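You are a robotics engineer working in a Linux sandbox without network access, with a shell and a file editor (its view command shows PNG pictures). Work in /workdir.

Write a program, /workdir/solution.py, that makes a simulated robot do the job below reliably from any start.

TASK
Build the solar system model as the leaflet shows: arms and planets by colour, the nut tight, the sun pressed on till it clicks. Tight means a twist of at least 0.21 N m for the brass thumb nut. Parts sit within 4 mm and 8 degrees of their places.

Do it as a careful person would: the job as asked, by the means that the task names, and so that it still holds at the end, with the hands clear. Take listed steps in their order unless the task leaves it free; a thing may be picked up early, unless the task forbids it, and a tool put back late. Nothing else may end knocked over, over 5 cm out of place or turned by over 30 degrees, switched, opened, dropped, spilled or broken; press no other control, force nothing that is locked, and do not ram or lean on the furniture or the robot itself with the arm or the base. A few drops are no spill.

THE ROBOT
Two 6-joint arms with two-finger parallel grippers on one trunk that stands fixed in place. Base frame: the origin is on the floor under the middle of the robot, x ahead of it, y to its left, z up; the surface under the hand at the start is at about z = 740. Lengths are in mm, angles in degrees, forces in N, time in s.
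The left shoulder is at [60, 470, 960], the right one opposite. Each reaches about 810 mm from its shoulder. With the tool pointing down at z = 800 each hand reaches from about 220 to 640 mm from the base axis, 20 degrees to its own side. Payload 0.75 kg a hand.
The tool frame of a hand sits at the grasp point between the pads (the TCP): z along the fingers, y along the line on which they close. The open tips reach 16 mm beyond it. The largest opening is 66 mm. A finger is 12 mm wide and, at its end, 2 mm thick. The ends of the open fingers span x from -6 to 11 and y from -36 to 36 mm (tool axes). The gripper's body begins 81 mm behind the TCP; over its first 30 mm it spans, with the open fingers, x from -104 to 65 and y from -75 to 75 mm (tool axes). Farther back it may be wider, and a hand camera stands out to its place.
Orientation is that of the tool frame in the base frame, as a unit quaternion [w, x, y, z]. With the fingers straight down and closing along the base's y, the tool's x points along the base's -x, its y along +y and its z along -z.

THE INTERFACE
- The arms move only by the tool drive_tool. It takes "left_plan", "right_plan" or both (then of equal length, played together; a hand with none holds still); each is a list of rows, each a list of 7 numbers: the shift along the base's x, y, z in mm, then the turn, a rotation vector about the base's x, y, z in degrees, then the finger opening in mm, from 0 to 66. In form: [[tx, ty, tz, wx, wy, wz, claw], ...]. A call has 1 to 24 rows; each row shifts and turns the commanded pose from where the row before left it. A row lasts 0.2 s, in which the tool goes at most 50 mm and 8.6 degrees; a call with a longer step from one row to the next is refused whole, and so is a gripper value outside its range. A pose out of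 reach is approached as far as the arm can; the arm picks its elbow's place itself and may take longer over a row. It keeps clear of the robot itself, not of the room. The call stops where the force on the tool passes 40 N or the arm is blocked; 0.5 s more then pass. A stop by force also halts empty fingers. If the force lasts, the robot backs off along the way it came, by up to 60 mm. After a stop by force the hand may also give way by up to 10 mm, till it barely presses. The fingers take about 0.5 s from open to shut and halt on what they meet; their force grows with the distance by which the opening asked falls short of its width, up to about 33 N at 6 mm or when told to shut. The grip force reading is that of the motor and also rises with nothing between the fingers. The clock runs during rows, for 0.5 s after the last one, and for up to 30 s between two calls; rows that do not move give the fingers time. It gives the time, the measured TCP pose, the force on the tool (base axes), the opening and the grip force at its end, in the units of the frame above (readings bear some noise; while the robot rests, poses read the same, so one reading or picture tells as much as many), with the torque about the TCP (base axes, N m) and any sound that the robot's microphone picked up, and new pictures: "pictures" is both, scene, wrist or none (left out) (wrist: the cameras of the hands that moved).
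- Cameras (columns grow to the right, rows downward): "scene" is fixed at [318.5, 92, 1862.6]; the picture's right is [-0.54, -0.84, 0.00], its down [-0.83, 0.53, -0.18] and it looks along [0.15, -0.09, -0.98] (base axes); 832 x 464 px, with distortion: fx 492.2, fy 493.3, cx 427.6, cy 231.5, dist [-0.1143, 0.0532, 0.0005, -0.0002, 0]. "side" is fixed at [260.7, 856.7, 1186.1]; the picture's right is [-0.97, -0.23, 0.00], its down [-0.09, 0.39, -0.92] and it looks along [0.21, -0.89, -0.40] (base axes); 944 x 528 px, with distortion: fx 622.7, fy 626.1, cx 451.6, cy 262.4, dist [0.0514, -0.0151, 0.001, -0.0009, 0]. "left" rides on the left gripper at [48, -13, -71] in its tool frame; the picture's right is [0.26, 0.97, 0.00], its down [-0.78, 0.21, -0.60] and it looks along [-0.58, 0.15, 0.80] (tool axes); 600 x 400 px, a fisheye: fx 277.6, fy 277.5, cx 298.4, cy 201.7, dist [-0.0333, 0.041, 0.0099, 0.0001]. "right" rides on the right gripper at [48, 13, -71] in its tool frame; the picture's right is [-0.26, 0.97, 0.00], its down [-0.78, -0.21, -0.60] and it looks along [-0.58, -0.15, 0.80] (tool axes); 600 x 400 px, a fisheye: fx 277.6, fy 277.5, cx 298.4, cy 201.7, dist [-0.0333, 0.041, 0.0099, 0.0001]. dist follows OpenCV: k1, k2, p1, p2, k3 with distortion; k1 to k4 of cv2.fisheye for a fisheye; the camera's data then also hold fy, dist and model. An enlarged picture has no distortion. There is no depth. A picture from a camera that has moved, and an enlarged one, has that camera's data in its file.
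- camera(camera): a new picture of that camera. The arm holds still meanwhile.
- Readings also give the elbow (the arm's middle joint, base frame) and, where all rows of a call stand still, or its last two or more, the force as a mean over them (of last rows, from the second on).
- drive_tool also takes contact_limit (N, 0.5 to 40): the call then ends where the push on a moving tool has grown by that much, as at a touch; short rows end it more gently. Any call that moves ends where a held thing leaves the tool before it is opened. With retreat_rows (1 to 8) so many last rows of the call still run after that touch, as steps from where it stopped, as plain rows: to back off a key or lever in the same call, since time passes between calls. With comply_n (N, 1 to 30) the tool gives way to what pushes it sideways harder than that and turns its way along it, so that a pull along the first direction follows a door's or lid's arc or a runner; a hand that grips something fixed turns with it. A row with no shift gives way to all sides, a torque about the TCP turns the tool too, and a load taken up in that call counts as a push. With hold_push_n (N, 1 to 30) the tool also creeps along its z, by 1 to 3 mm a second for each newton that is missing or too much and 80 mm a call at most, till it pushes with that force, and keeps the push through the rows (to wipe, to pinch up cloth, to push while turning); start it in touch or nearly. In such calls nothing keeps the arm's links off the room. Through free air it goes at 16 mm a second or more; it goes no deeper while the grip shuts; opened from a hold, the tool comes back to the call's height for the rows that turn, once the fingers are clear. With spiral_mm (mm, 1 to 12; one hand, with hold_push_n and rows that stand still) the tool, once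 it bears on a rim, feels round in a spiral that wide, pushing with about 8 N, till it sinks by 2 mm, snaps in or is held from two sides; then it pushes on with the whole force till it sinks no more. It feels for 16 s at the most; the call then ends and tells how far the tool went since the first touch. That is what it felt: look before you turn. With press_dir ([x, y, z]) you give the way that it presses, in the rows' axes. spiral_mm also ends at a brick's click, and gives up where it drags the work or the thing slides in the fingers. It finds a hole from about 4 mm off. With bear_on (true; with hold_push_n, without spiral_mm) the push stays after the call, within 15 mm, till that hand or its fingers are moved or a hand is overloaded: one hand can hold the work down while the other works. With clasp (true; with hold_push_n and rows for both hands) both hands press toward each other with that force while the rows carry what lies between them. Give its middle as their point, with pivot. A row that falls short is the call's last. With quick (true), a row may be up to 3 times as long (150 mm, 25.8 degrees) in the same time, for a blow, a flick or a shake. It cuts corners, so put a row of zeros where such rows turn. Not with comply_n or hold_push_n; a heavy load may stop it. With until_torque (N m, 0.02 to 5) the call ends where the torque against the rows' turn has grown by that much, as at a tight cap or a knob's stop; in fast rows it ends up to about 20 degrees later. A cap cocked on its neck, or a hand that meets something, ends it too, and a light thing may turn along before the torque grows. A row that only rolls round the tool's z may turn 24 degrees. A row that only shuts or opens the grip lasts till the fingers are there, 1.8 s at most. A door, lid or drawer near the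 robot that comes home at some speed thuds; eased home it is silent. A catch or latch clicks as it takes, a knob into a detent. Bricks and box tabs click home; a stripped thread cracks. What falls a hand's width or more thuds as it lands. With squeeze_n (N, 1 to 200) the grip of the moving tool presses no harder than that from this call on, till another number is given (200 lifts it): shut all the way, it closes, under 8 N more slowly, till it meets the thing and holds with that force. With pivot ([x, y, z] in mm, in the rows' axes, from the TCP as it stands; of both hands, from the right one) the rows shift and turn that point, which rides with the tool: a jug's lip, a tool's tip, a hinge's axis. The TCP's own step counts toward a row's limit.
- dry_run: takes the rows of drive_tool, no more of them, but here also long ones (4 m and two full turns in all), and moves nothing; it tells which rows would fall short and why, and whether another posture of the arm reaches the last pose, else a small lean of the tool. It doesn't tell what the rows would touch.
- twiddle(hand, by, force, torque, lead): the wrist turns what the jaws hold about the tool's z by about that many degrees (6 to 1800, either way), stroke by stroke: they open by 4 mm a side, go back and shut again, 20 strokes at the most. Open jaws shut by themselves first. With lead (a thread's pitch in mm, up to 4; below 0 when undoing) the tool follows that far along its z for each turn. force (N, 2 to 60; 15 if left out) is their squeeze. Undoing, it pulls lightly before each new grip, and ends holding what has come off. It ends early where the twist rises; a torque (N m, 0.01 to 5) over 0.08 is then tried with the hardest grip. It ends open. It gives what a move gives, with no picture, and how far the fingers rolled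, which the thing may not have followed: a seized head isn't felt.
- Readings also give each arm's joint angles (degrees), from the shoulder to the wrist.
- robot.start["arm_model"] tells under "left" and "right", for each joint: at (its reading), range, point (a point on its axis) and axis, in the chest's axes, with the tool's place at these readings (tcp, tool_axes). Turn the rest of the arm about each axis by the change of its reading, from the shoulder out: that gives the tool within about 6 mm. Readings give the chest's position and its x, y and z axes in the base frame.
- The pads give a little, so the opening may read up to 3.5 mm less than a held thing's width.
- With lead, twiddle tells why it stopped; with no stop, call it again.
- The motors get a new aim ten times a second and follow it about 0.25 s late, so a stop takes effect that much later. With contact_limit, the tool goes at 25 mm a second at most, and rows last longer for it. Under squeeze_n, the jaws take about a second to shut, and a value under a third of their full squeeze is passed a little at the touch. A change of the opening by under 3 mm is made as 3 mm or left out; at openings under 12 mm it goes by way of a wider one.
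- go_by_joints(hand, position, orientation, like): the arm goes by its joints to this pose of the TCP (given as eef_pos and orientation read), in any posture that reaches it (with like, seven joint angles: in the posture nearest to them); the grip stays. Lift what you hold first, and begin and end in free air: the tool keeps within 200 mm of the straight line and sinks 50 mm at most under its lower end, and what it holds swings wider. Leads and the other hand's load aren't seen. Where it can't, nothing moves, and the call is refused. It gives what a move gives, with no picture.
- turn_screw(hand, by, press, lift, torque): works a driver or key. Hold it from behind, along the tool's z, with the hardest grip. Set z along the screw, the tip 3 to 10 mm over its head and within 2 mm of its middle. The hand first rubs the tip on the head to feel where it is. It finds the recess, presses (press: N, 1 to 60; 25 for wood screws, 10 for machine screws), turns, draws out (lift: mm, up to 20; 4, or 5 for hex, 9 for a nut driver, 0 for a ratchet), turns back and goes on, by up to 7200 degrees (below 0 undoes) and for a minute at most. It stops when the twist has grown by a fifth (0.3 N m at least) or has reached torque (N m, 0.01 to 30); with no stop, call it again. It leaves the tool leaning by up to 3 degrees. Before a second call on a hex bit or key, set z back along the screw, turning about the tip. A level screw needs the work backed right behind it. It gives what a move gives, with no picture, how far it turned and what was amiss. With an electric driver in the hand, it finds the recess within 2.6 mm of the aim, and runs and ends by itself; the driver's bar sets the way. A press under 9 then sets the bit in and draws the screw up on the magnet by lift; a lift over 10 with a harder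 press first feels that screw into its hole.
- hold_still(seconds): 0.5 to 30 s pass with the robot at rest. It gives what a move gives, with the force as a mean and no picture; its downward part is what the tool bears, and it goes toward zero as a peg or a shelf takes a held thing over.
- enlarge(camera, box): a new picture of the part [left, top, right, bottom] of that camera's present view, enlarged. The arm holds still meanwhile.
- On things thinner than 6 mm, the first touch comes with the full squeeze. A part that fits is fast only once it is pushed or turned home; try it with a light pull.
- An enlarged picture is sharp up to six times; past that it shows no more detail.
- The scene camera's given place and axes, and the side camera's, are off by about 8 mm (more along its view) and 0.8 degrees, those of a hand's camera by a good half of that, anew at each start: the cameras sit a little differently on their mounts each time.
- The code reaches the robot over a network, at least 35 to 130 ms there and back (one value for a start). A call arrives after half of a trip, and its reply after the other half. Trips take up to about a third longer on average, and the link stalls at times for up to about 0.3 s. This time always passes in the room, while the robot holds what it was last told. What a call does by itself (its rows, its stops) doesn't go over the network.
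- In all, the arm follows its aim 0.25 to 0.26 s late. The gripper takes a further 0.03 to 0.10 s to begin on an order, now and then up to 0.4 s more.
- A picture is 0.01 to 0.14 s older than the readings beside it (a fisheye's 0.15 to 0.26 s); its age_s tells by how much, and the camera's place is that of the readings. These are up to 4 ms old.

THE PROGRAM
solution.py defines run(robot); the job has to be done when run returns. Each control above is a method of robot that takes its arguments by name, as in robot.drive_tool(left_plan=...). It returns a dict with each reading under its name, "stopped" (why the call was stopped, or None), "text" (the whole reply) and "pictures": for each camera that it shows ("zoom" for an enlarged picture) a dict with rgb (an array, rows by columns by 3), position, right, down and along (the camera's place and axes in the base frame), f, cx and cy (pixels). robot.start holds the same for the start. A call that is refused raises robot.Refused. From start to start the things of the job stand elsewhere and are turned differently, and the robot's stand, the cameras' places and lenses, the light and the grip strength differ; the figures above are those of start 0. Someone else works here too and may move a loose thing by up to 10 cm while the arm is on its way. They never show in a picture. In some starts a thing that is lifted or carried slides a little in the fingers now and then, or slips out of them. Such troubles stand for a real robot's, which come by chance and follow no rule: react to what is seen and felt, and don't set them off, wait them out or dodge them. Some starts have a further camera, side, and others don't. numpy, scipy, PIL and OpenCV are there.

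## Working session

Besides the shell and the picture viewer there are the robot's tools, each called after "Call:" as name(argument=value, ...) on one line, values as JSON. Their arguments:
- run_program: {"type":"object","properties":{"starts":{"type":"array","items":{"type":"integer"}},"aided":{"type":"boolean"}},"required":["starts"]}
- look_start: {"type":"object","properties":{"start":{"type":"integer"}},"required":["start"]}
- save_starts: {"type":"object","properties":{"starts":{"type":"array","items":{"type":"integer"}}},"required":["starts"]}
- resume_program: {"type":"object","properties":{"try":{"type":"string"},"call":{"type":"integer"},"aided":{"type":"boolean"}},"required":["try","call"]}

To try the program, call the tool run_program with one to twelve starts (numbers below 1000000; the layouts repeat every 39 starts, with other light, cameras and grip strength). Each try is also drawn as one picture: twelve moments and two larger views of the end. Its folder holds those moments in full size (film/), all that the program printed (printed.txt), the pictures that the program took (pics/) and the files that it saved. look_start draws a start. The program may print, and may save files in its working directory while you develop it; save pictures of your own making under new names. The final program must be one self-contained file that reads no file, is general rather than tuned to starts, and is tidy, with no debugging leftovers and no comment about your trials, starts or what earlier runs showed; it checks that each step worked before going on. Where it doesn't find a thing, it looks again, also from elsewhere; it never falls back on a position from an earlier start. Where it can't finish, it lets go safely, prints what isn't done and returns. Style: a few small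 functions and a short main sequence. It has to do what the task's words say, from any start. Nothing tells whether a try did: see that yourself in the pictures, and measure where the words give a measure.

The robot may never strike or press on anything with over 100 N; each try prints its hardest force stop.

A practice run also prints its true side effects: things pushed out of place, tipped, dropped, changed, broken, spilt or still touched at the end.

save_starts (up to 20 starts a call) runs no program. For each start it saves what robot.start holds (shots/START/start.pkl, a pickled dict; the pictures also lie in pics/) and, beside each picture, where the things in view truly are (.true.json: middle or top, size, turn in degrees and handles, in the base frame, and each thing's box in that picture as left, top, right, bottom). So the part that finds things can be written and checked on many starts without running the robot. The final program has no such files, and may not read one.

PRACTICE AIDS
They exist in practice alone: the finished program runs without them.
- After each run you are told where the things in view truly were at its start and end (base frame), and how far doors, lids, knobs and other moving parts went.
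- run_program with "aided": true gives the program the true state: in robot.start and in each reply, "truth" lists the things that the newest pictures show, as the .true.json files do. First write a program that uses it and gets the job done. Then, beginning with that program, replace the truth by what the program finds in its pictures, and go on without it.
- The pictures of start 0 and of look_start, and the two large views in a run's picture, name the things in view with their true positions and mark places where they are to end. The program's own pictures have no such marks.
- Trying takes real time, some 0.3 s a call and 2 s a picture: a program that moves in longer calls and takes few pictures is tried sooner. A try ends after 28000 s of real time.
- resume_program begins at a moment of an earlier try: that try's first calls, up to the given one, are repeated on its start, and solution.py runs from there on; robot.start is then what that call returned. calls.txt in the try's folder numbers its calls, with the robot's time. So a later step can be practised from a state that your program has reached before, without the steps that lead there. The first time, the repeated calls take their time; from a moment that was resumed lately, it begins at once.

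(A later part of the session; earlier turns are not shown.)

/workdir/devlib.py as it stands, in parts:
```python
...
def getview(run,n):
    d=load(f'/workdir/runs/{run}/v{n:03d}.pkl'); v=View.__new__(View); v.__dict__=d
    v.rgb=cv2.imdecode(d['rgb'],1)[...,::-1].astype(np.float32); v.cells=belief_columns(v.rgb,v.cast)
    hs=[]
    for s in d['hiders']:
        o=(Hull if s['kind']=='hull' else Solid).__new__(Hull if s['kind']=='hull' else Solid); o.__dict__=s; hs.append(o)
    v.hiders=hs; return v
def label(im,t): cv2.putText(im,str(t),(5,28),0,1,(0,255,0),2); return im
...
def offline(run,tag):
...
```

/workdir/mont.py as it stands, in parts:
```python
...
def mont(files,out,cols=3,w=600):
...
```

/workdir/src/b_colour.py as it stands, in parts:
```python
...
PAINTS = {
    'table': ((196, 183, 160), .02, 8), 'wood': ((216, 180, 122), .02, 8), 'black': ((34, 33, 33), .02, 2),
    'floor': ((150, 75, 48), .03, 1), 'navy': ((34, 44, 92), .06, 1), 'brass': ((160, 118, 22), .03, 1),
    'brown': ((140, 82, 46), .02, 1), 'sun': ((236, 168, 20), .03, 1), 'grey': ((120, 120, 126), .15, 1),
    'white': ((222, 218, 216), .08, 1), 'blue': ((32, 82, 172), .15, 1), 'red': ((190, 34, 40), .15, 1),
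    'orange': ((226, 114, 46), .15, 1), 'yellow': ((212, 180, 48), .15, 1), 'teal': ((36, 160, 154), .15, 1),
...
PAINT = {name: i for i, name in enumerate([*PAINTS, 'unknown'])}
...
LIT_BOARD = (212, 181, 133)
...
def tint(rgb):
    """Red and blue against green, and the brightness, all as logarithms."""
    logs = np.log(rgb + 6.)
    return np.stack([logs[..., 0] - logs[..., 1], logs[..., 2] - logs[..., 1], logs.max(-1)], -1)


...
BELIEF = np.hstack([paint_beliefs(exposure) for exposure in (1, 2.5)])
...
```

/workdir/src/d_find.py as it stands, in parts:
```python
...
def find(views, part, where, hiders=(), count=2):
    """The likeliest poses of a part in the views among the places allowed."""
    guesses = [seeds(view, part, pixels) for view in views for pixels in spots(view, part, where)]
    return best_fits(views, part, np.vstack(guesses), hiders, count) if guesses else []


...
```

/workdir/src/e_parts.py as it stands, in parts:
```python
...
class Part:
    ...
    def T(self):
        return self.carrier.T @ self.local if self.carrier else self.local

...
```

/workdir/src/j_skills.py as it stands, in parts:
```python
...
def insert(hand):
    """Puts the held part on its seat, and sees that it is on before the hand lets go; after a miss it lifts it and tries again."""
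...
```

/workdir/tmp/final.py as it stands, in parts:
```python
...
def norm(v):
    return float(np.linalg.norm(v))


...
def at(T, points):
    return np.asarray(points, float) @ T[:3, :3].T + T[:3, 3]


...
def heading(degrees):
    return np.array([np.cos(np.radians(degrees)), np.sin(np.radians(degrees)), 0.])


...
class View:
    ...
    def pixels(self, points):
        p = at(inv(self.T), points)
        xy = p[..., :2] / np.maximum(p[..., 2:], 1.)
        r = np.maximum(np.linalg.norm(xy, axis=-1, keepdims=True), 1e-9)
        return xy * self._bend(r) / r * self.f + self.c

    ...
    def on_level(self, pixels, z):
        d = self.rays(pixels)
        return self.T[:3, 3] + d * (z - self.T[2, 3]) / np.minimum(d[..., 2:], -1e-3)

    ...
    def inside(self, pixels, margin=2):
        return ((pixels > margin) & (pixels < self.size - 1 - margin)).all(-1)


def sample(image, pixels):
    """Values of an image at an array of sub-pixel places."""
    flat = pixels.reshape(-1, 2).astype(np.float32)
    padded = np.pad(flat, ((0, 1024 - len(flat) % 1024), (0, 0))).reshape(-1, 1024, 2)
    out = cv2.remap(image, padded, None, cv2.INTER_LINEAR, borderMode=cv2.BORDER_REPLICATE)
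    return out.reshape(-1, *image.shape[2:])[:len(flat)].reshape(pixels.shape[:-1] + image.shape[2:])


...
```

```bash
cd /workdir; cat src/d_find.py; cat src/b_colour.py
```

```text
# ---------------------------------------------------------------- finding a part anywhere in a picture
Match = namedtuple('Match', 'T score plain', defaults=[True])  # a pose, how well it fits, and whether a ball's stem shows plainly
WAYS = unit([(np.sqrt(1 - z * z) * np.cos(2.4 * i), np.sqrt(1 - z * z) * np.sin(2.4 * i), z) for i, z in enumerate(np.linspace(-1, 1, 2500))])


def cloud(solids, low, high, n):
    """n random points whose distance from the surface of the solids lies between low (inside) and high (outside)."""
    points = np.vstack([at(s.T, RANDOM.uniform(-1, 1, (int(12 * n * s.half.max() ** .5), 3)) * (s.half + max(high, 0)))
                        for s in solids])
    depth = distances(solids, points)
    return RANDOM.permutation(points[(depth > low) & (depth < high)])[:n]


def glance(views, part, guesses):
    """A quick score for each of many poses: the part's paints inside it, none around it, and resting on the table."""
    points = np.einsum('nij,kj->nki', guesses[:, :3, :3], np.vstack([part.core, part.halo])) + guesses[:, None, :3, 3]
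    paints = np.r_[part.core_paints, [PAINT[part.colour]] * len(part.halo)]
    weights = np.r_[np.full(len(part.core), 1 / len(part.core)), np.full(len(part.halo), -.5 / len(part.halo))]
    score = 0.
    for view in views:
        uv = view.pixels(points)
        score = score + (BELIEF[paints, view.cell(uv)] * view.inside(uv)) @ weights / len(views)
    lowest = points[:, :len(part.core), 2].min(1) - TABLE
    return score - .01 * np.maximum(-lowest - 2, 0) - .001 * np.maximum(lowest - 14, 0)


def spots(view, part, where):
    """Some pixels of each patch of the part's colour that is of a likely size and at an allowed place."""
    _, label, stats, middles = cv2.connectedComponentsWithStats((BELIEF[PAINT[part.colour]][view.cells] > .5).view(np.uint8))
    places = view.on_level(middles, TABLE + 20)
    area = stats[:, 4] * (np.linalg.norm(places - view.T[:3, 3], axis=1) / view.f[0]) ** 2 / part.area
    likely = np.abs(np.log(area + 1e-9)) + 9 * ~where(places)
    return [RANDOM.choice(np.argwhere(label == i)[:, ::-1], 600) for i in np.flatnonzero(likely < 2.3) if i]


def seeds(view, part, pixels):
    """Random resting poses of the part that each cover one of the pixels: on the table or a board, or less often higher up."""
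    n = len(pixels)
    R = Rotation.from_rotvec(RANDOM.uniform(0, 2 * np.pi, (n, 1)) * Z).as_matrix() @ RANDOM.choice(part.rests, n)
    core = np.einsum('nij,kj->nki', R, part.core[part.core_paints == PAINT[part.colour]])
    point = core[np.arange(n), RANDOM.integers(0, core.shape[1], n)]
    height = TABLE + RANDOM.uniform(1, RANDOM.choice([13, 13, 28, 55], n)) + point[:, 2] - core[..., 2].min(1)
    return poses(view.on_level(pixels, height[:, None]) - point, R)


def distinct(part, guesses, scores, count, apart=15):
    """The best-scoring poses that differ from one another."""
    marks = np.einsum('nij,kj->nki', guesses[:, :3, :3], part.marks) + guesses[:, None, :3, 3]
    chosen, scores = [], scores.copy()
    while len(chosen) < count and scores.max() > -1:
        chosen.append(scores.argmax())
        scores[np.linalg.norm(marks - marks[chosen[-1]], axis=2).max(1) < apart] = -1
    return guesses[chosen]


def climb(views, part, guesses):
    """Each pose improved by random steps of falling size; returns the poses and their scores."""
    n, tries = len(guesses), 30
    for size in (1, 1, .7, .7, .5, .5, .35, .25):
        step = RANDOM.normal(0, size, (n, tries, 6)) * (RANDOM.random((n, tries, 6)) < .5) * (np.arange(tries) > 0)[:, None]
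        turns = Rotation.from_rotvec((step[..., 3:] * part.wobble).reshape(-1, 3), degrees=True).as_matrix()
        trial = np.repeat(guesses @ pose(part.middle), tries, 0)
        trial[:, :3, 3] += 4 * step[..., :3].reshape(-1, 3)
        trial[:, :3, :3] = trial[:, :3, :3] @ turns
        trial = trial @ pose(-part.middle)
        scores = glance(views, part, trial).reshape(n, tries)
        guesses = trial.reshape(n, tries, 4, 4)[np.arange(n), scores.argmax(1)]
    return guesses, scores.max(1)


def overlap(views, part, T, hiders=()):
    """How well the part's paints in the views cover its drawing at pose T and no more, from 0 to 1."""
    both, either = 0., 1e-6
    for view in views:
        uv = view.pixels(at(T, part.halo))
        low, high = uv.min(0), uv.max(0)
        low, high = low - .15 * (high - low).max(), high + .15 * (high - low).max()
        grid = np.stack(np.meshgrid(*np.linspace(low, high, 60).T), -1).reshape(-1, 2)
        grid = grid[view.inside(grid)]
        if len(grid):
            world = placed(part.solids, T) + list(hiders) + view.hiders
            first, _, normals = cast(world, view.T[:3, 3], view.rays(grid))
            paints, cells = paints_seen(world, first, normals), view.cell(grid)
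            own = (first < len(part.solids)) & (paints != UNKNOWN)
            both += BELIEF[paints[own], cells[own]].sum()
            either += own.sum() + (BELIEF[PAINT[part.colour], cells[first < 0]] ** 2).sum()
    return both / either


def about_middle(part, T, mm, degrees):
    """Covariance of a pose that may be off by so much at the part's middle, and turned about it."""
    J = np.eye(6)
    J[:3, 3:] = np.radians(np.cross(np.eye(3), T[:3, :3] @ part.middle))
    return J @ spread(mm, degrees) @ J.T


def reaches(views, T, mm):
    """How many pixels far to look for edges in each round of a fit that may begin so many mm off."""
    first = np.clip(max(mm * v.f[0] / norm(v.T[:3, 3] - T[:3, 3]) for v in views), 4, 24)
    return np.geomspace(first, 3, 3 + int(first / 6)).round()


def refine(views, part, T, prior, hiders=(), reach=2.):
    """The part's outline fitted to the views from within reach (mm)."""
    T, _, share, views = fit(views, part.solids, T, prior, hiders, reaches(views, T, reach))
    return Match(T, share * overlap(views, part, T, hiders))


def edge_field(view, blur):
    """A view's edges as vectors at twice the angle of their normals, each as long as the edge is plain."""
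    across, down = (cv2.Sobel(np.log(view.rgb + 25), -1, i, 1 - i) for i in (1, 0))
    xx, xy, yy = (across * across).sum(2), (across * down).sum(2), (down * down).sum(2)
    return cv2.GaussianBlur(np.dstack([xx - yy, 2 * xy]) / (xx + yy + .025)[..., None], (0, 0), blur)


def stem_signs(view, part, centre, ways, hiders):
    """For each way in which a ball's stem may point, how well a view shows it there: edges along its sides and round its end,
    its colour where it stands out from the ball, and its dark bore."""
    radius, stem, eye = part.solids[0].half[0], part.solids[1].half[0], view.T[:3, 3]
    ends, scale = centre - part.foot[2] * ways, view.f[0] / norm(centre - eye)
    side, open_end = unit(np.cross(ways, eye - ends)), (ways * unit(eye - ends)).sum(1) > .3
    t = np.radians(np.arange(0, 360, 30))[:, None, None]
    out = np.cos(t) * np.cross(side, ways) + np.sin(t) * side
    axis = np.array([ends - back * ways for back in (1.5, 4.5, 7.5, 10.5)])

    def seen(points):
        rays, far = unit(points - eye), np.linalg.norm(points - eye, axis=-1)
        depth = cast([part.solids[0].moved(pose(centre)), *hiders, *view.hiders], eye, rays.reshape(-1, 3))[1]
        uv = view.pixels(points)
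        return uv, (depth.reshape(far.shape) > far - 1.5) & view.inside(uv), np.linalg.norm(np.cross(rays, centre - eye), axis=-1) - radius

    points = np.vstack([ends + stem * out, axis + stem * side, axis - stem * side])
    uv, shows, off_ball = seen(points)
    d = (view.pixels(points + np.vstack([np.cross(ways, out), [ways] * 8])) - uv) / scale
    field = sample(edge_field(view, .55 * scale), uv)
    edges = (field[..., 0] * (d[..., 1] ** 2 - d[..., 0] ** 2) - 2 * field[..., 1] * d[..., 0] * d[..., 1]) - .05
    signs = (edges * shows * (np.abs(off_ball) > 1.2)).sum(0)
    uv, shows, off_ball = seen(np.vstack([axis + stem / 2 * side, axis - stem / 2 * side]))
    colour = (1.5 * np.sqrt(BELIEF[PAINT[part.colour], view.cell(uv)]) - 1) * (.3 if PAINT[part.colour] in PALE else 1)
    signs += (colour * shows * (off_ball > 1)).sum(0)
    uv, shows, _ = seen(np.vstack([[ends], ends + .75 * stem * out[::3]]))
    light = np.log(sample(view.rgb, uv).sum(-1) + 30)
    return signs + 6 * np.clip(light[1:].min(0) - light[0] - .15, -.5, .5) * (open_end & shows.all(0))


def aim_stem(views, part, match, hiders, expected=None):
    """A ball's match, turned so that its stem points the way that the views show; the pose expected gets the benefit of a doubt."""
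    if not part.stemmed:
        return match
    T = match.T
    shifted = fit(views, part.solids, T, spread(.01, .01), hiders, (3,))[3]
    signs = sum(stem_signs(view, part, T[:3, 3], WAYS, hiders) for view in shifted)
    odds = signs - 2 * np.maximum(TABLE - T[2, 3] + part.foot[2] * WAYS[:, 2], 0)
    if expected is not None:
        odds += 4 * np.exp(-(angle(WAYS, -expected[:3, 2]) / 18) ** 2)
    best = odds.argmax()
    lead = min(signs[best], odds[best] - odds[angle(WAYS, WAYS[best]) > 25].max())
    if lead <= 2 and expected is not None:
        best = (odds - 99 * (angle(WAYS, -expected[:3, 2]) > 25)).argmax()
    off = angle(WAYS[best], -T[:3, 2])
    note('stem', part.name, signs[best], lead, off)
    if off > 5:
        T = nudge(T, np.r_[0, 0, 0, off * unit(np.cross(WAYS[best], T[:3, 2]))])
        match = refine(views, part, T, about_middle(part, T, 1, 4), hiders, 1.)
    return match._replace(plain=lead > 2)


def variants(views, part, T, hiders):
    """The likeliest poses that leave the part's main solid where it is, told by its lesser solids."""
    guesses = T @ pose(part.middle) @ part.spins @ pose(-part.middle)
    lesser = part.solids[0].distance(part.core) > 1
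    points = (np.einsum('nij,kj->nki', guesses[:, :3, :3], part.core[lesser]) + guesses[:, None, :3, 3]).reshape(-1, 3)
    paints, scores = np.tile(part.core_paints[lesser], len(guesses)), -.3 * np.maximum(TABLE - 3 - points[:, 2], 0)
    for view in views:
        eye, uv = view.T[:3, 3], view.pixels(points)
        first, depth, _ = cast(placed(part.solids[:1], T) + list(hiders) + view.hiders, eye, unit(points - eye))
        shows = (depth > np.linalg.norm(points - eye, axis=1)) & ((first != 0) | (paints != PAINT[part.colour]))
        scores += (BELIEF[paints, view.cell(uv)] - .35) * shows * view.inside(uv)
    scores = scores.reshape(len(guesses), -1).sum(1) / (20 * len(views)) + .03 * guesses[:, 2, 2]
    return distinct(part, guesses, np.maximum(scores, -.99), 3)


def best_fits(views, part, guesses, hiders, count=2):
    """The best pose of the part near each of so many of the likeliest guesses, with its score; the best comes first."""
    guesses, scores = climb(views, part, distinct(part, guesses, glance(views, part, guesses), 5 * count, 25))
    found = []
    for T in distinct(part, guesses, scores, count, 25):
        T = fit(views, part.solids[:1], T, about_middle(part, T, 4, 12), hiders, reaches(views, T, 3.))[0]
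        found.append(max((refine(views, part, T, about_middle(part, T, 3, 15), hiders) for T in variants(views, part, T, hiders)),
                         key=lambda match: match.score))
    return sorted(found, key=lambda match: -match.score)


def find(views, part, where, hiders=(), count=2):
    """The likeliest poses of a part in the views among the places allowed."""
    guesses = [seeds(view, part, pixels) for view in views for pixels in spots(view, part, where)]
    return best_fits(views, part, np.vstack(guesses), hiders, count) if guesses else []


def track(views, part, T, prior, hiders=()):
    """The pose of a part that is thought to be at T, but may have slid or turned by much more than the prior says."""
    near = refine(views, part, T, prior, hiders, 3.)
    guesses = np.array([nudge(T, step) for step in RANDOM.multivariate_normal(np.zeros(6), 25 * prior, 800)])
    far = best_fits(views, part, guesses, hiders)[0]
    return far if far.score > 1.2 * near.score + .02 else near


# ---------------------------------------------------------------- colours
# Each paint: its colour in good light, how much it may gleam, and how common it is in a picture.
PAINTS = {
    'table': ((196, 183, 160), .02, 8), 'wood': ((216, 180, 122), .02, 8), 'black': ((34, 33, 33), .02, 2),
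    'floor': ((150, 75, 48), .03, 1), 'navy': ((34, 44, 92), .06, 1), 'brass': ((160, 118, 22), .03, 1),
    'brown': ((140, 82, 46), .02, 1), 'sun': ((236, 168, 20), .03, 1), 'grey': ((120, 120, 126), .15, 1),
    'white': ((222, 218, 216), .08, 1), 'blue': ((32, 82, 172), .15, 1), 'red': ((190, 34, 40), .15, 1),
    'orange': ((226, 114, 46), .15, 1), 'yellow': ((212, 180, 48), .15, 1), 'teal': ((36, 160, 154), .15, 1),
    'purple': ((112, 60, 170), .15, 1), 'hole': ((44, 34, 20), .0, .2), 'stone': ((134, 131, 128), .1, .3),
    'rust': ((178, 54, 38), .1, .5), 'amber': ((208, 126, 50), .05, .5), 'gold': ((200, 164, 44), .08, .5)}
PAINT = {name: i for i, name in enumerate([*PAINTS, 'unknown'])}
UNKNOWN = PAINT['unknown']
PALE = [PAINT[name] for name in ('grey', 'white', 'stone')]
LIT_BOARD = (212, 181, 133)
BINS = np.array([72, 72, 14])
RANDOM = np.random.default_rng(0)


def tint(rgb):
    """Red and blue against green, and the brightness, all as logarithms."""
    logs = np.log(rgb + 6.)
    return np.stack([logs[..., 0] - logs[..., 1], logs[..., 2] - logs[..., 1], logs.max(-1)], -1)


def colour_cell(rgb):
    t = tint(rgb)
    place = np.concatenate([.5 + np.arcsinh(t[..., :2] / .3) / 6, (t[..., 2:] - 2.8) / 2.8], -1)
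    return np.clip(place * BINS, 0, BINS - 1).astype(np.int32) @ np.array([BINS[1] * BINS[2], BINS[2], 1], np.int32)


def paint_beliefs(exposure, n=100000):
    """For each paint and each cell of the colour space: the belief that a pixel shows that paint, where it is looked for."""
    odds = []
    for colour, gleam, _ in PAINTS.values():
        shade = exposure * np.exp(RANDOM.triangular(-2.6, -.1, .7, (n, 1)))
        white = shade * RANDOM.exponential(1, (n, 1)) * RANDOM.choice([.006, gleam, 4 * gleam], (n, 1), p=[.67, .25, .08])
        light = shade * (np.array(colour) / 255 * RANDOM.normal(1, .022, (n, 3))) ** 2.2 + white
        rgb = np.clip(255 * light ** (1 / 2.2) + RANDOM.normal(0, 1.5, (n, 3)), 0, 255)
        counts = np.bincount(colour_cell(rgb), minlength=BINS.prod()).reshape(BINS) / n
        odds.append((.9 * gaussian_filter(counts, .6) + .1 * gaussian_filter(counts, (2.5, 2.5, 1))).ravel())
    odds, weight = np.array(odds), np.array([[paint[2]] for paint in PAINTS.values()])
    others = (odds * weight).sum(0) - weight * odds
    odds[PAINT['grey']] = np.maximum(odds[PAINT['grey']], .7 * odds[PAINT['white']])  # a flat grey face can glare white
    beliefs = 6 * odds / (others + 6 * odds + 1e-5)
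    return np.vstack([beliefs, 0 * beliefs[0]]).astype(np.float32)


BELIEF = np.hstack([paint_beliefs(exposure) for exposure in (1, 2.5)])


def belief_columns(rgb, cast):
    """For each pixel of a picture, its column of BELIEF; the second half of the columns is for overexposed pictures."""
    glaring = np.percentile(rgb[::4, ::4, 1], 85) > 240
    return colour_cell(np.where(rgb > 250, rgb, rgb * np.exp(-np.insert(cast, 1, 0)).astype(np.float32))) + np.int32(glaring * BINS.prod())


def white_balance(rgb, cast):
    """The colour cast of a picture, told from the table and the boards in it; the cast given is kept where little of them shows."""
    t = tint(rgb[::4, ::4].reshape(-1, 3))
    t = np.vstack([t[(t[:, 2] > 4.5) & (t[:, 2] < 5.5), :2] - tint(np.array(colour))[:2] for colour in (PAINTS['table'][0], LIT_BOARD)])
    found = cast
    for width in (.06, .04, .03):
        near = np.exp(-.5 * ((t - found) ** 2).sum(1) / width ** 2)
        found = (near @ t + 300 * cast) / (near.sum() + 300)
    return found
```

```bash
cd /workdir; grep -E "mercury |pic .* scene|STATE" runs/045_start53/log.txt | grep -v "mercury arm" | cut -c1-150 | tail -42; grep -E "pic .*scene" runs/045_start163/log.txt | head -3; cat show.py | head -30
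```

```text
[29 c10 t8] pic 0 scene
[412 c84 t195] pic 25 scene
[423 c84 t195] picked out mercury 0.32 0.32 [ 627.  -581.9  751. ] 134
[425 c84 t195] STATE survey
[522 c101 t246] stem mercury -1.13 -1.13 122.60
[522 c101 t246] locate mercury 2 0.00 [ 627.5 -582.8  751.5] 61 1.15
[548 c111 t255] pic 34 scene
[549 c111 t255] picked out mercury 0.32 0.32 [ 616.9 -572.6  773. ] 141
[568 c116 t267] stem mercury -1.94 -1.94 63.05
[568 c116 t267] locate mercury 2 0.00 [ 619.4 -572.8  773.2] 94 2.43
[595 c126 t275] pic 37 scene
[595 c126 t275] picked out mercury 0.09 0.31 [ 616.8 -570.2  775. ] 78
[621 c130 t287] stem mercury 0.38 0.38 83.48
[621 c130 t287] locate mercury 2 0.00 [ 618.5 -568.3  773.4] 66 3.02
[679 c146 t319] picked out mercury 0.13 0.13 [230.   60.5 812.7] 95
[698 c150 t329] stem mercury 0.88 0.88 58.52
[698 c150 t329] locate mercury 2 0.00 [230.5  60.4 813. ] 132 0.58
[727 c160 t337] pic 50 scene
[728 c160 t337] picked out mercury 0.10 0.33 [ 627.5 -582.3  750.2] 134
[755 c165 t351] stem mercury -2.69 -2.69 89.14
[756 c165 t351] locate mercury 2 0.00 [ 628.2 -582.8  751.5] 130 1.57
[817 c183 t385] picked out mercury 0.07 0.07 [326.1 262.3 753.1] 38
[835 c187 t394] stem mercury 0.68 0.09 103.99
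[835 c187 t394] locate mercury 2 0.01 [324.4 263.7 750.6] 92 3.31
[28 c12 t8] pic 0 scene
[408 c89 t194] pic 25 scene
[426 c99 t194] pic 26 scene
from devlib import *
run=sys.argv[1]; cols=int(sys.argv[2]); w=int(sys.argv[3]); over='-o' in sys.argv; ims=[]; P=make_parts() if over else {}
ns=[]
for a in sys.argv[4:]:
    if a[0]!='-': ns+=list(range(int(a.split('-')[0]),int(a.split('-')[-1])+1))
for n in ns:
    v=getview(run,n); items=[]
    if over:
        try: parts=load(f'/workdir/runs/{run}/v{n+1:03d}.pkl')['parts'] if '-n' in sys.argv else v.parts
        except Exception: parts=v.parts
        items=[(P[k].solids,T,(0,255,0)) for k,T in parts.items()]
    im=draw(v,items,scale=1); s=max(im.shape[:2]); im=cv2.copyMakeBorder(im,0,s-im.shape[0],0,s-im.shape[1],0); ims.append(label(im,f'{n}{v.hand[0]}'))
mont(ims,'tmp/m.png',cols,w)
```

```bash
cd /workdir; cat > tmp/a1.py <<'EOF'
import sys; sys.path.insert(0,'/workdir')
from devlib import *
a=getview('045_start53',25).rgb; b=getview('045_start163',25).rgb
im=np.vstack([a,b]).astype(np.uint8); cv2.imwrite('tmp/m.png',im[...,::-1]); print(im.shape)
EOF
./py tmp/a1.py
```

```text
(1133, 1280, 3)
```

View /workdir/tmp/m.png

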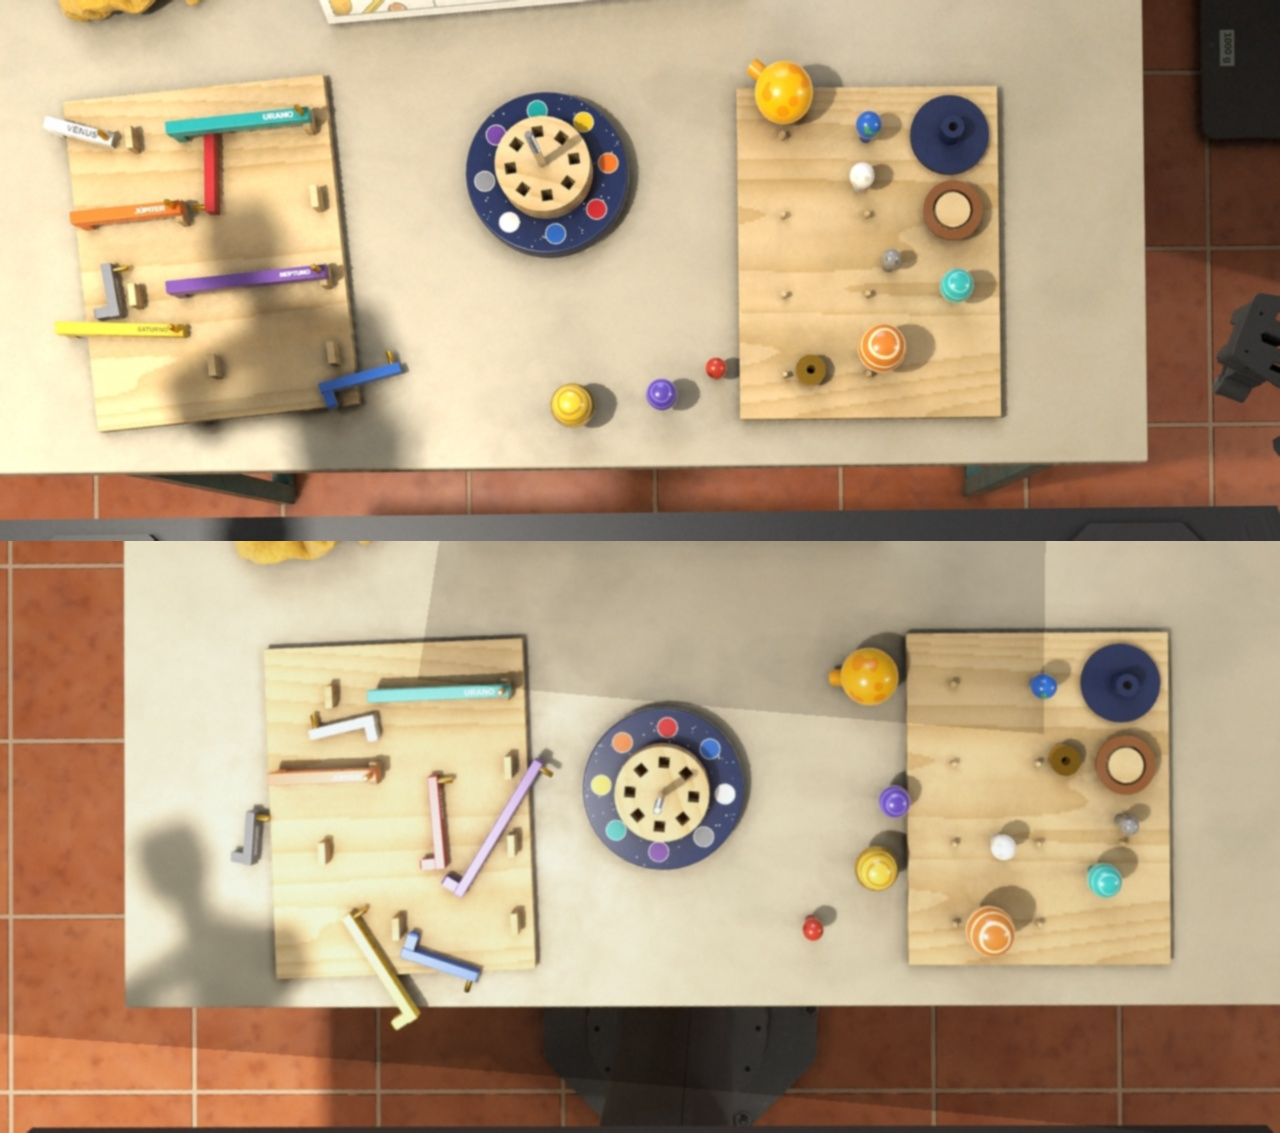

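```bash
cd /workdir; cat devlib.py | head -60; cat tmp/ev.py; sed -n 1,60p src/b_vision.py
```

```text
import glob,pickle,sys,time
for _f in sorted(glob.glob('/workdir/src/[a-y]_*.py')): exec(compile(open(_f).read(),_f,'exec'))
from mont import mont
np.set_printoptions(precision=2,suppress=True,linewidth=200)
def draw(view,items,img=None,scale=1):
    img=np.clip(view.rgb[...,::-1],0,255).astype(np.uint8).copy() if img is None else img
    if scale!=1: img=cv2.resize(img,None,fx=scale,fy=scale,interpolation=cv2.INTER_CUBIC)
    for solids,T,col in items:
        P,uv,n,a,b=outline(view,solids,T,spacing=5/scale)[:5]
        for p in (uv+.5)*scale-.5: cv2.circle(img,(int(round(p[0])),int(round(p[1]))),0 if scale<2 else 1,col,-1)
    return img
def load(f): return pickle.load(open(f,'rb'))
def tpose(st,h):
    q=st[h+'_orientation']; return pose(st[h+'_eef_pos'],Rotation.from_quat([*q[1:],q[0]]).as_matrix())
def getview(run,n):
    d=load(f'/workdir/runs/{run}/v{n:03d}.pkl'); v=View.__new__(View); v.__dict__=d
    v.rgb=cv2.imdecode(d['rgb'],1)[...,::-1].astype(np.float32); v.cells=belief_columns(v.rgb,v.cast)
    hs=[]
    for s in d['hiders']:
        o=(Hull if s['kind']=='hull' else Solid).__new__(Hull if s['kind']=='hull' else Solid); o.__dict__=s; hs.append(o)
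    v.hiders=hs; return v
def label(im,t): cv2.putText(im,str(t),(5,28),0,1,(0,255,0),2); return im
def note(*a): print(*a)
def save(*a): pass
def keep(*a): pass
def brief(x): return f"({x.hand.name} c{x.cost:.1f} p{x.grasp.point.round()} w{x.grasp.width} z{x.grasp.G[:3,2].round(1)} lean{-1 if x.T is None else int(angle((x.T @ x.grasp.G)[:3, 2], -Z))} o{x.opening})"
def offline(run,tag):
    class R: pass
    r=R(); d=load(f'/workdir/runs/{run}/state_{tag}.pkl'); r.start={'time':0,**{h+k:v for h in SIDE for k,v in (('_eef_pos',Z),('_orientation',[1,0,0,0]))}}; b=Bench(r)
    b.edge=d['edge']; b.places=d.get('places'); b.rim=d.get('rim'); b.site=d.get('site'); al={**b.parts,**{h.name:h for h in b.hands},None:None}
    for x,l in zip(b.boards,d.get('boards',[])): x.local=l
    if b.places is None and tag!='survey':
        keepb=[x.local for x in b.boards]; n=[int(l.split()[4]) for l in open(f'/workdir/runs/{run}/log.txt') if 'scene' in l][1]; map_table(b,getview(run,n))
        for x,l in zip(b.boards,keepb): x.local=l
    for h,q in zip(b.hands,d['q']):
        fl,h.cast,h.opening,held=d['hands'][h.name]; h.set_flaws(fl); h.held=al[held]; T=forward(h.name,q)
        r.start.update({h.name+'_joint angles':np.insert(q,2,0),h.name+'_eef_pos':T[:3,3],h.name+'_orientation':np.roll(Rotation.from_matrix(T[:3,:3]).as_quat(),1),h.name+'_finger_gap':h.opening})
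    for n,(c,l,g) in d['parts'].items(): p=b.parts[n]; p.carrier,p.local,p.grasp=al[c],l,Grasp(*g) if g else None
    return b
from devlib import *
import devlib, re, os
devlib.note=lambda *a:None
def cases(run):
    """accepted close looks of take_stock: name, pics"""
    out={}; pics=[]
    for l in open(f'/workdir/runs/{run}/log.txt'):
        w=l.split()[3:]
        if not w: continue
        if w[0]=='STATE' and w[1]=='located': break
        if w[0]=='pic': pics.append(int(w[1]))
        if w[0]=='locate' and w[1]!='base':
            k=2 if w[2] in('arm','disc') else 1; nm=' '.join(w[1:1+k]); c=int(w[1+k])
            out[nm]=pics[-min(c,3):]
    return out
def rewb(v,cast,wb):
    v.cast=wb(v.rgb,cast); v.cells=devlib.belief_columns(v.rgb,v.cast); return v
RUNS=[r for r in sorted(os.listdir('/workdir/runs')) if r[:3] in('041','044') and os.path.exists(f'/workdir/runs/{r}/state_located.pkl')]


# ---------------------------------------------------------------- pictures
class View:
    """A picture with its lens and the pose T of its camera (x right, y down, z along the view)."""

    def __init__(self, picture, cast=np.zeros(2)):
        self.rgb = cv2.GaussianBlur(picture['rgb'].astype(np.float32), (0, 0), .9)
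        self.cast = white_balance(self.rgb, cast)
        self.cells = belief_columns(self.rgb, self.cast)
        self.size = np.array(self.rgb.shape[1::-1])
        self.f = np.array([picture['f'], picture.get('fy', picture['f'])])
        self.c = np.array([picture['cx'], picture['cy']])
        self.lens, self.k = picture.get('model'), picture.get('dist')
        self.T = self.told = pose(picture['position'], axes(picture['along'], picture['right']))
        self.hiders, self.slack = [], .7

    def shifted(self, pixels):
        view = copy.copy(self)
        view.c = self.c + pixels
        return view

    def behind(self, solids):
        view = copy.copy(self)
        view.hiders = self.hiders + solids
        return view

    def pixels(self, points):
        p = at(inv(self.T), points)
        xy = p[..., :2] / np.maximum(p[..., 2:], 1.)
        r = np.maximum(np.linalg.norm(xy, axis=-1, keepdims=True), 1e-9)
        return xy * self._bend(r) / r * self.f + self.c

    def rays(self, pixels):
        xy = (np.asarray(pixels, float) - self.c) / self.f
        r = np.maximum(np.linalg.norm(xy, axis=-1, keepdims=True), 1e-9)
        table = np.tan(np.linspace(0, 1.45, 400))
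        xy = xy / r * (np.interp(r, self._bend(table), table) if self.lens else r)
        return unit(np.concatenate([xy, np.ones_like(r)], -1)) @ self.T[:3, :3].T

    def _bend(self, r):
        if self.lens == 'fisheye':
            t = np.arctan(r)
            return t * (1 + sum(k * t ** (2 * i + 2) for i, k in enumerate(self.k)))
        if self.lens:
            s = np.minimum(r, 1.2) ** 2
            return r * (1 + self.k[0] * s + self.k[1] * s * s)
        return r

    def on_level(self, pixels, z):
        d = self.rays(pixels)
        return self.T[:3, 3] + d * (z - self.T[2, 3]) / np.minimum(d[..., 2:], -1e-3)

    def cell(self, pixels):
        u, v = np.moveaxis(np.clip(pixels + .5, 0, self.size - 1).astype(int), -1, 0)
        return self.cells[v, u]

    def inside(self, pixels, margin=2):
        return ((pixels > margin) & (pixels < self.size - 1 - margin)).all(-1)
```

```bash
cd /workdir; cat > tmp/a1.py <<'EOF'
import sys; sys.path.insert(0,'/workdir')
from devlib import *
a=getview('045_start53',25); b=getview('045_start163',25)
for v,pts in ((a,[(890,260),(862,176),(600,300),(800,250),(150,380),(30,420),(110,290)]),(b,[(1128,283),(700,380),(1000,250),(320,280),(480,150),(200,200),(250,295)])):
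    print('cast',v.cast,np.percentile(v.rgb[::4,::4,1],85))
    for x,y in pts:
        c=v.rgb[y-3:y+4,x-3:x+4].reshape(-1,3).mean(0); be=BELIEF[:,v.cells[y,x]]; k=np.argsort(-be)[:3]
        print((x,y),c.round(),tint(c).round(2),[(list(PAINT)[i],round(float(be[i]),2)) for i in k])
print(tint(np.array(PAINTS['table'][0])),tint(np.array(LIT_BOARD)),tint(np.array(PAINTS['stone'][0])))
ims=[np.dstack([BELIEF[PAINT[p]][v.cells] for p in ps])*255 for v,ps in ((a,('stone','table','wood')),(b,('stone','table','wood')))]
cv2.imwrite('tmp/m.png',cv2.resize(np.vstack(ims).astype(np.uint8),None,fx=.7,fy=.7))
EOF
./py tmp/a1.py
```

```text
cast [ 0.01 -0.03] 222.0
(890, 260) [174. 166. 152.] [ 0.04 -0.09  5.19] [('table', 0.74), ('white', 0.56), ('grey', 0.42)]
(862, 176) [253. 251. 240.] [ 0.01 -0.04  5.56] [('white', 0.88), ('grey', 0.73), ('stone', 0.26)]
(600, 300) [234. 218. 184.] [ 0.07 -0.16  5.48] [('table', 0.98), ('yellow', 0.03), ('gold', 0.02)]
(800, 250) [245. 208. 150.] [ 0.16 -0.32  5.53] [('wood', 0.97), ('gold', 0.07), ('yellow', 0.04)]
(150, 380) [255. 231. 161.] [ 0.1  -0.35  5.56] [('wood', 0.87), ('yellow', 0.32), ('gold', 0.16)]
(30, 420) [254. 254. 215.] [ 0.   -0.16  5.56] [('table', 0.93), ('yellow', 0.12), ('white', 0.07)]
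(110, 290) [192. 190. 187.] [ 0.01 -0.01  5.29] [('white', 0.87), ('grey', 0.77), ('stone', 0.32)]
cast [-0.01 -0.02] 224.0
(1128, 283) [171. 168. 163.] [ 0.02 -0.03  5.18] [('white', 0.87), ('grey', 0.77), ('stone', 0.68)]
(700, 380) [228. 219. 190.] [ 0.04 -0.14  5.46] [('table', 0.97), ('yellow', 0.05), ('orange', 0.02)]
(1000, 250) [224. 194. 142.] [ 0.14 -0.3   5.44] [('wood', 0.97), ('gold', 0.07), ('yellow', 0.04)]
(320, 280) [241. 240. 200.] [ 0.   -0.18  5.51] [('table', 0.94), ('yellow', 0.13), ('gold', 0.06)]
(480, 150) [192. 237. 235.] [-0.21 -0.01  5.49] [('teal', 0.99), ('white', 0.11), ('grey', 0.08)]
(200, 200) [238. 234. 209.] [ 0.02 -0.11  5.5 ] [('table', 0.92), ('white', 0.13), ('grey', 0.09)]
(250, 295) [177. 176. 174.] [ 0.01 -0.01  5.21] [('white', 0.91), ('grey', 0.76), ('stone', 0.46)]
[ 0.07 -0.13  5.31] [ 0.15 -0.3   5.38] [ 0.02 -0.02  4.94]
```

View /workdir/tmp/m.png

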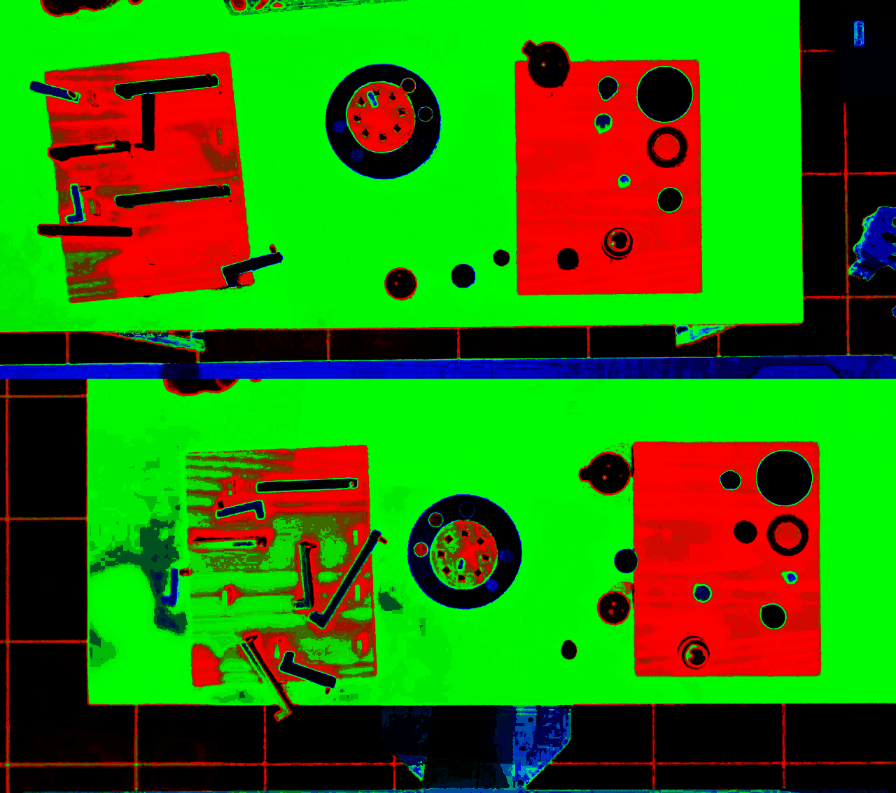

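```bash
cd /workdir; grep -E " pic " runs/045_start53/log.txt | awk '{printf "%s%s ",$5,substr($6,1,1)}'; cat > tmp/a1.py <<'EOF'
import sys; sys.path.insert(0,'/workdir')
from devlib import *
import devlib; devlib.note=lambda *a:None
b=offline('045_start53','survey'); P=np.array([420,-252,767.]); ims=[]
v=getview('045_start53',25); P=v.on_level(np.array([890,260.]),767)
for n in [25]+list(range(40,48))+list(range(53,61)):
    v=getview('045_start53',n); uv=v.pixels(P)
    if v.inside(uv,15):
        x,y=uv.astype(int); r=int(30*v.f[0]/norm(v.T[:3,3]-P)); sl=np.s_[max(y-r,0):y+r,max(x-r,0):x+r]
        a=v.rgb[sl][...,::-1]; be=np.dstack([BELIEF[PAINT[p]][v.cells[sl]] for p in ('stone','table','white')])*255
        ims+=[label(cv2.resize(a.astype(np.uint8),(200,200)),n),cv2.resize(be.astype(np.uint8),(200,200))]
        m=find([v],b.parts['mercury'],lambda pl:np.linalg.norm(pl-P,axis=1)<40)
        print(n,v.cast,np.percentile(v.rgb[::4,::4,1],85),r,[round(x.score,2) for x in m])
mont(ims,'tmp/m.png',6,200)
EOF
./py tmp/a1.py
```

```text
0s 1l 2l 3l 4l 5l 6l 7l 8l 9l 10l 11l 12l 13r 14r 15r 16r 17r 18r 19r 20r 21r 22r 23r 24r 25s 26l 27l 28l 29r 30r 31r 32r 33r 34s 35r 36r 37s 38r 39r 40l 41l 42l 43l 44r 45r 46r 47r 48l 49l 50s 51r 52r 53l 54l 55l 56l 57r 58r 59r 60r 61l 62l 25 [ 0.01 -0.03] 222.0 29 [np.float64(0.14), np.float64(0.12)]
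44 [0.02 0.08] 160.0 41 []
45 [0.03 0.08] 157.0 42 []
46 [0.02 0.08] 145.0 34 []
47 [0.02 0.08] 159.0 35 []
57 [0.02 0.08] 166.0 36 []
58 [0.03 0.09] 173.0 39 []
59 [0.02 0.09] 163.0 32 []
60 [0.03 0.07] 155.0 37 []
```

View /workdir/tmp/m.png

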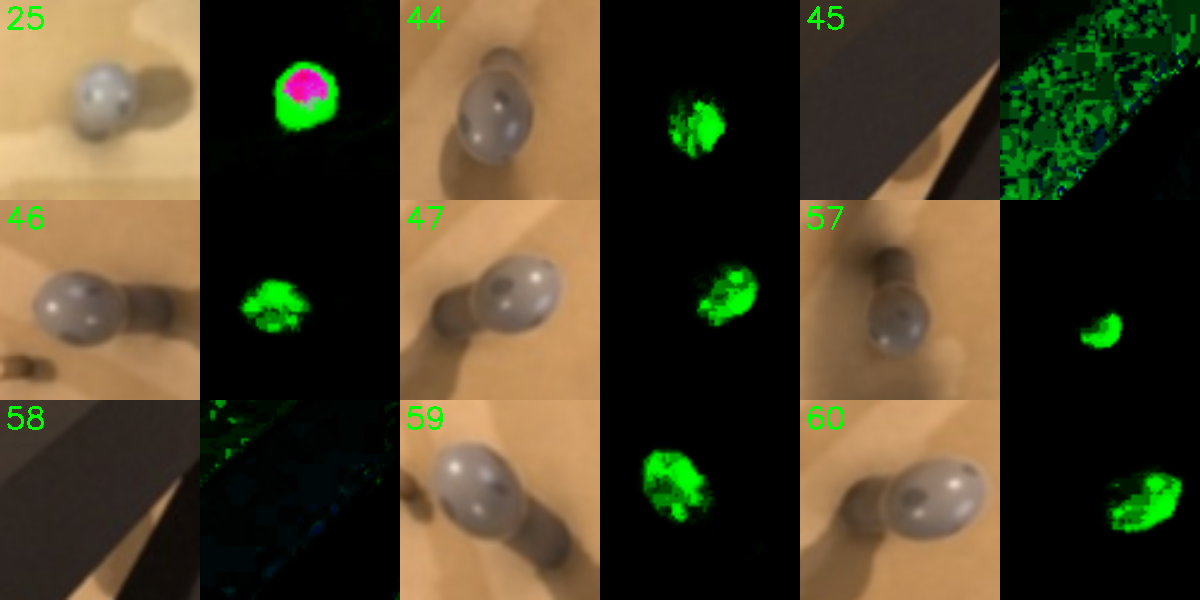

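```bash
cd /workdir; cat > tmp/a2.py <<'EOF'
import sys; sys.path.insert(0,'/workdir')
from devlib import *
import devlib,os; devlib.note=lambda *a:None
ref=tint(np.array(PAINTS['table'][0]))[:2]
out={}
for r in sorted(os.listdir('runs')):
    if r[:3] not in('041','044','045') or not os.path.exists(f'runs/{r}/v024.pkl'): continue
    res={}
    for n in range(0,25):
        v=getview(r,n)
        if n==0: B=getview(r,1).parts['base']
        pts=at(B,[100*heading(a) for a in range(0,360,4)]); uv=v.pixels(pts); ok=v.inside(uv)
        if ok.sum()<10: continue
        t=tint(sample(v.rgb,uv[ok])); t=t[t[:,2]>4.3]
        if len(t)<8: continue
        res.setdefault(v.hand,[]).append((*(np.median(t,0)[:2]-ref),*v.cast))
    print(r[2:],' | '.join(f"{h[0]} {np.median(x,0)[:2]} sd{np.std(x,0)[:2].max():.2f} wb{np.array(x)[-1,2:]}"+('!!' if norm(np.median(x,0)[:2]-np.array(x)[-1,2:])>.05 else '') for h,x in res.items()))
    out[r]={h:np.median(x,0)[:2] for h,x in res.items()}
pickle.dump(out,open('tmp/casts.pkl','wb'))
EOF
./py tmp/a2.py
```

```text
1_start43 s [-0.07  0.04] sd0.00 wb[-0.07  0.03] | l [ 0.03 -0.05] sd0.00 wb[ 0.03 -0.05] | r [ 0.   -0.02] sd0.00 wb[ 0.   -0.03]
1_start44 s [ 0.02 -0.02] sd0.00 wb[ 0.01 -0.02] | l [-0.01 -0.01] sd0.00 wb[-0.01 -0.01] | r [-0.02  0.  ] sd0.00 wb[-0.02 -0.01]
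1_start45 s [ 0.   -0.02] sd0.00 wb[ 0.01 -0.02] | l [ 0.01 -0.01] sd0.00 wb[ 0.01 -0.01] | r [-0.02 -0.  ] sd0.01 wb[-0.02 -0.  ]
1_start47 s [-0.01 -0.02] sd0.00 wb[-0.01 -0.02] | l [-0.02 -0.02] sd0.01 wb[-0.01 -0.02] | r [-0.01 -0.  ] sd0.00 wb[-0.01 -0.  ]
1_start49 s [-0.01 -0.04] sd0.00 wb[-0.   -0.05] | l [ 0.03 -0.05] sd0.00 wb[ 0.03 -0.05] | r [ 0.01 -0.04] sd0.01 wb[ 0.01 -0.03]
1_start50 s [ 0.02 -0.01] sd0.00 wb[ 0.02 -0.02] | l [-0.06  0.01] sd0.04 wb[ 0.04 -0.03]!! | r [ 0.03 -0.02] sd0.01 wb[ 0.04 -0.03]
1_start52 s [-0.01 -0.03] sd0.00 wb[-0.01 -0.03] | l [ 0.02 -0.03] sd0.00 wb[ 0.02 -0.03] | r [ 0.02 -0.04] sd0.01 wb[ 0.02 -0.05]
1_start75 s [-0.02  0.  ] sd0.00 wb[-0.   -0.01] | l [-0.01  0.02] sd0.01 wb[-0.01  0.01] | r [-0.   -0.01] sd0.00 wb[ 0.01 -0.02]
1_start80 s [ 0.01 -0.03] sd0.00 wb[ 0.01 -0.03] | l [-0.03  0.  ] sd0.00 wb[-0.03 -0.  ] | r [-0.05  0.  ] sd0.00 wb[-0.05 -0.  ]
1_start81 s [ 0.02 -0.02] sd0.00 wb[ 0.02 -0.02] | l [-0.02  0.  ] sd0.01 wb[-0.01  0.01] | r [ 0.05 -0.02] sd0.00 wb[ 0.05 -0.02]
1_start85 s [-0.   -0.02] sd0.00 wb[-0.01 -0.02] | l [ 0.   -0.01] sd0.01 wb[ 0.01 -0.02] | r [-0.04  0.  ] sd0.00 wb[-0.03 -0.  ]
4_start114 s [-0.02  0.01] sd0.00 wb[-0.02  0.01] | l [-0.   -0.02] sd0.01 wb[ 0.   -0.02] | r [ 0.03 -0.  ] sd0.00 wb[ 0.03 -0.  ]
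4_start119 s [-0.03  0.01] sd0.00 wb[-0.03  0.  ] | l [ 0.04 -0.05] sd0.00 wb[ 0.04 -0.05] | r [-0.01  0.01] sd0.00 wb[-0.01  0.  ]
4_start124 s [0. 0.] sd0.00 wb[ 0.01 -0.  ] | l [ 0.03 -0.02] sd0.00 wb[ 0.03 -0.02] | r [ 0.03 -0.01] sd0.00 wb[ 0.03 -0.01]
4_start14 s [ 0.02 -0.02] sd0.00 wb[ 0.02 -0.02] | l [ 0.01 -0.04] sd0.00 wb[ 0.02 -0.04] | r [ 0.01 -0.02] sd0.00 wb[ 0.02 -0.03]
4_start15 s [-0.04 -0.01] sd0.00 wb[-0.03 -0.02] | l [-0.01 -0.02] sd0.00 wb[-0.   -0.02] | r [ 0.02 -0.08] sd0.01 wb[ 0.03 -0.08]
4_start17 s [-0.   -0.01] sd0.00 wb[-0.   -0.02] | l [-0.01  0.  ] sd0.01 wb[-0.01 -0.  ] | r [ 0.05 -0.04] sd0.00 wb[ 0.05 -0.04]
4_start18 s [ 0.01 -0.03] sd0.00 wb[ 0.02 -0.03] | l [-0.   -0.01] sd0.01 wb[-0.   -0.01] | r [-0.03  0.01] sd0.00 wb[-0.03  0.01]
4_start19 s [-0.01  0.01] sd0.00 wb[-0.01  0.  ] | l [ 0.02 -0.04] sd0.00 wb[ 0.03 -0.05] | r [-0.02 -0.05] sd0.01 wb[-0.02 -0.05]
4_start86 s [-0.01  0.01] sd0.00 wb[-0.01  0.  ] | l [ 0.02 -0.  ] sd0.01 wb[ 0.02 -0.01] | r [-0.01  0.  ] sd0.00 wb[-0. -0.]
4_start89 s [-0.03  0.02] sd0.00 wb[-0.02  0.02] | l [-0.04  0.01] sd0.01 wb[-0.03  0.  ] | r [0.03 0.01] sd0.00 wb[0.03 0.  ]
4_start91 s [-0.07  0.03] sd0.00 wb[-0.06  0.02] | l [-0.01 -0.01] sd0.00 wb[-0.01 -0.02] | r [ 0.14 -0.07] sd0.01 wb[ 0.14 -0.06]
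5_start163 s [-0.02 -0.01] sd0.00 wb[-0.01 -0.02] | l [ 0.02 -0.03] sd0.00 wb[ 0.02 -0.03] | r [ 0.01 -0.03] sd0.00 wb[ 0.01 -0.03]
5_start21 s [-0.06  0.05] sd0.00 wb[-0.06  0.05] | l [ 0.06 -0.04] sd0.00 wb[ 0.07 -0.04] | r [ 0.02 -0.02] sd0.00 wb[ 0.02 -0.02]
5_start22 s [-0.08  0.04] sd0.00 wb[-0.07  0.03] | l [-0.02 -0.01] sd0.00 wb[-0.01 -0.01] | r [-0.01 -0.01] sd0.01 wb[-0.01 -0.01]
5_start23 s [-0.   -0.02] sd0.00 wb[-0.01 -0.01] | l [-0.   -0.04] sd0.01 wb[-0.   -0.05] | r [ 0.01 -0.03] sd0.01 wb[ 0.01 -0.03]
5_start24 s [ 0.   -0.01] sd0.00 wb[ 0.   -0.01] | l [ 0.01 -0.01] sd0.01 wb[ 0.01 -0.01] | r [-0.   -0.01] sd0.00 wb[-0.   -0.01]
5_start25 s [ 0.   -0.01] sd0.00 wb[ 0.   -0.01] | l [ 0.06 -0.04] sd0.00 wb[ 0.06 -0.04] | r [-0. -0.] sd0.00 wb[ 0. -0.]
5_start26 s [ 0.01 -0.02] sd0.00 wb[ 0.   -0.01] | l [-0.02  0.  ] sd0.00 wb[-0.02  0.01] | r [ 0.02 -0.01] sd0.00 wb[ 0.02 -0.02]
5_start27 s [ 0.02 -0.03] sd0.00 wb[ 0.02 -0.03] | l [ 0.01 -0.03] sd0.00 wb[ 0.01 -0.03] | r [-0.   -0.01] sd0.00 wb[-0.   -0.02]
5_start28 s [ 0.02 -0.03] sd0.00 wb[ 0.02 -0.04] | l [ 0.01 -0.03] sd0.01 wb[ 0.01 -0.03] | r [ 0.02 -0.03] sd0.00 wb[ 0.02 -0.04]
5_start53 s [ 0.01 -0.03] sd0.00 wb[ 0.01 -0.03] | l [ 0.03 -0.02] sd0.00 wb[ 0.04 -0.03] | r [ 0.11 -0.08] sd0.00 wb[0.03 0.08]!!
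5_start57 s [ 0.   -0.01] sd0.00 wb[ 0.01 -0.01] | l [ 0.01 -0.02] sd0.00 wb[ 0.01 -0.01] | r [ 0.02 -0.05] sd0.00 wb[ 0.02 -0.05]
```

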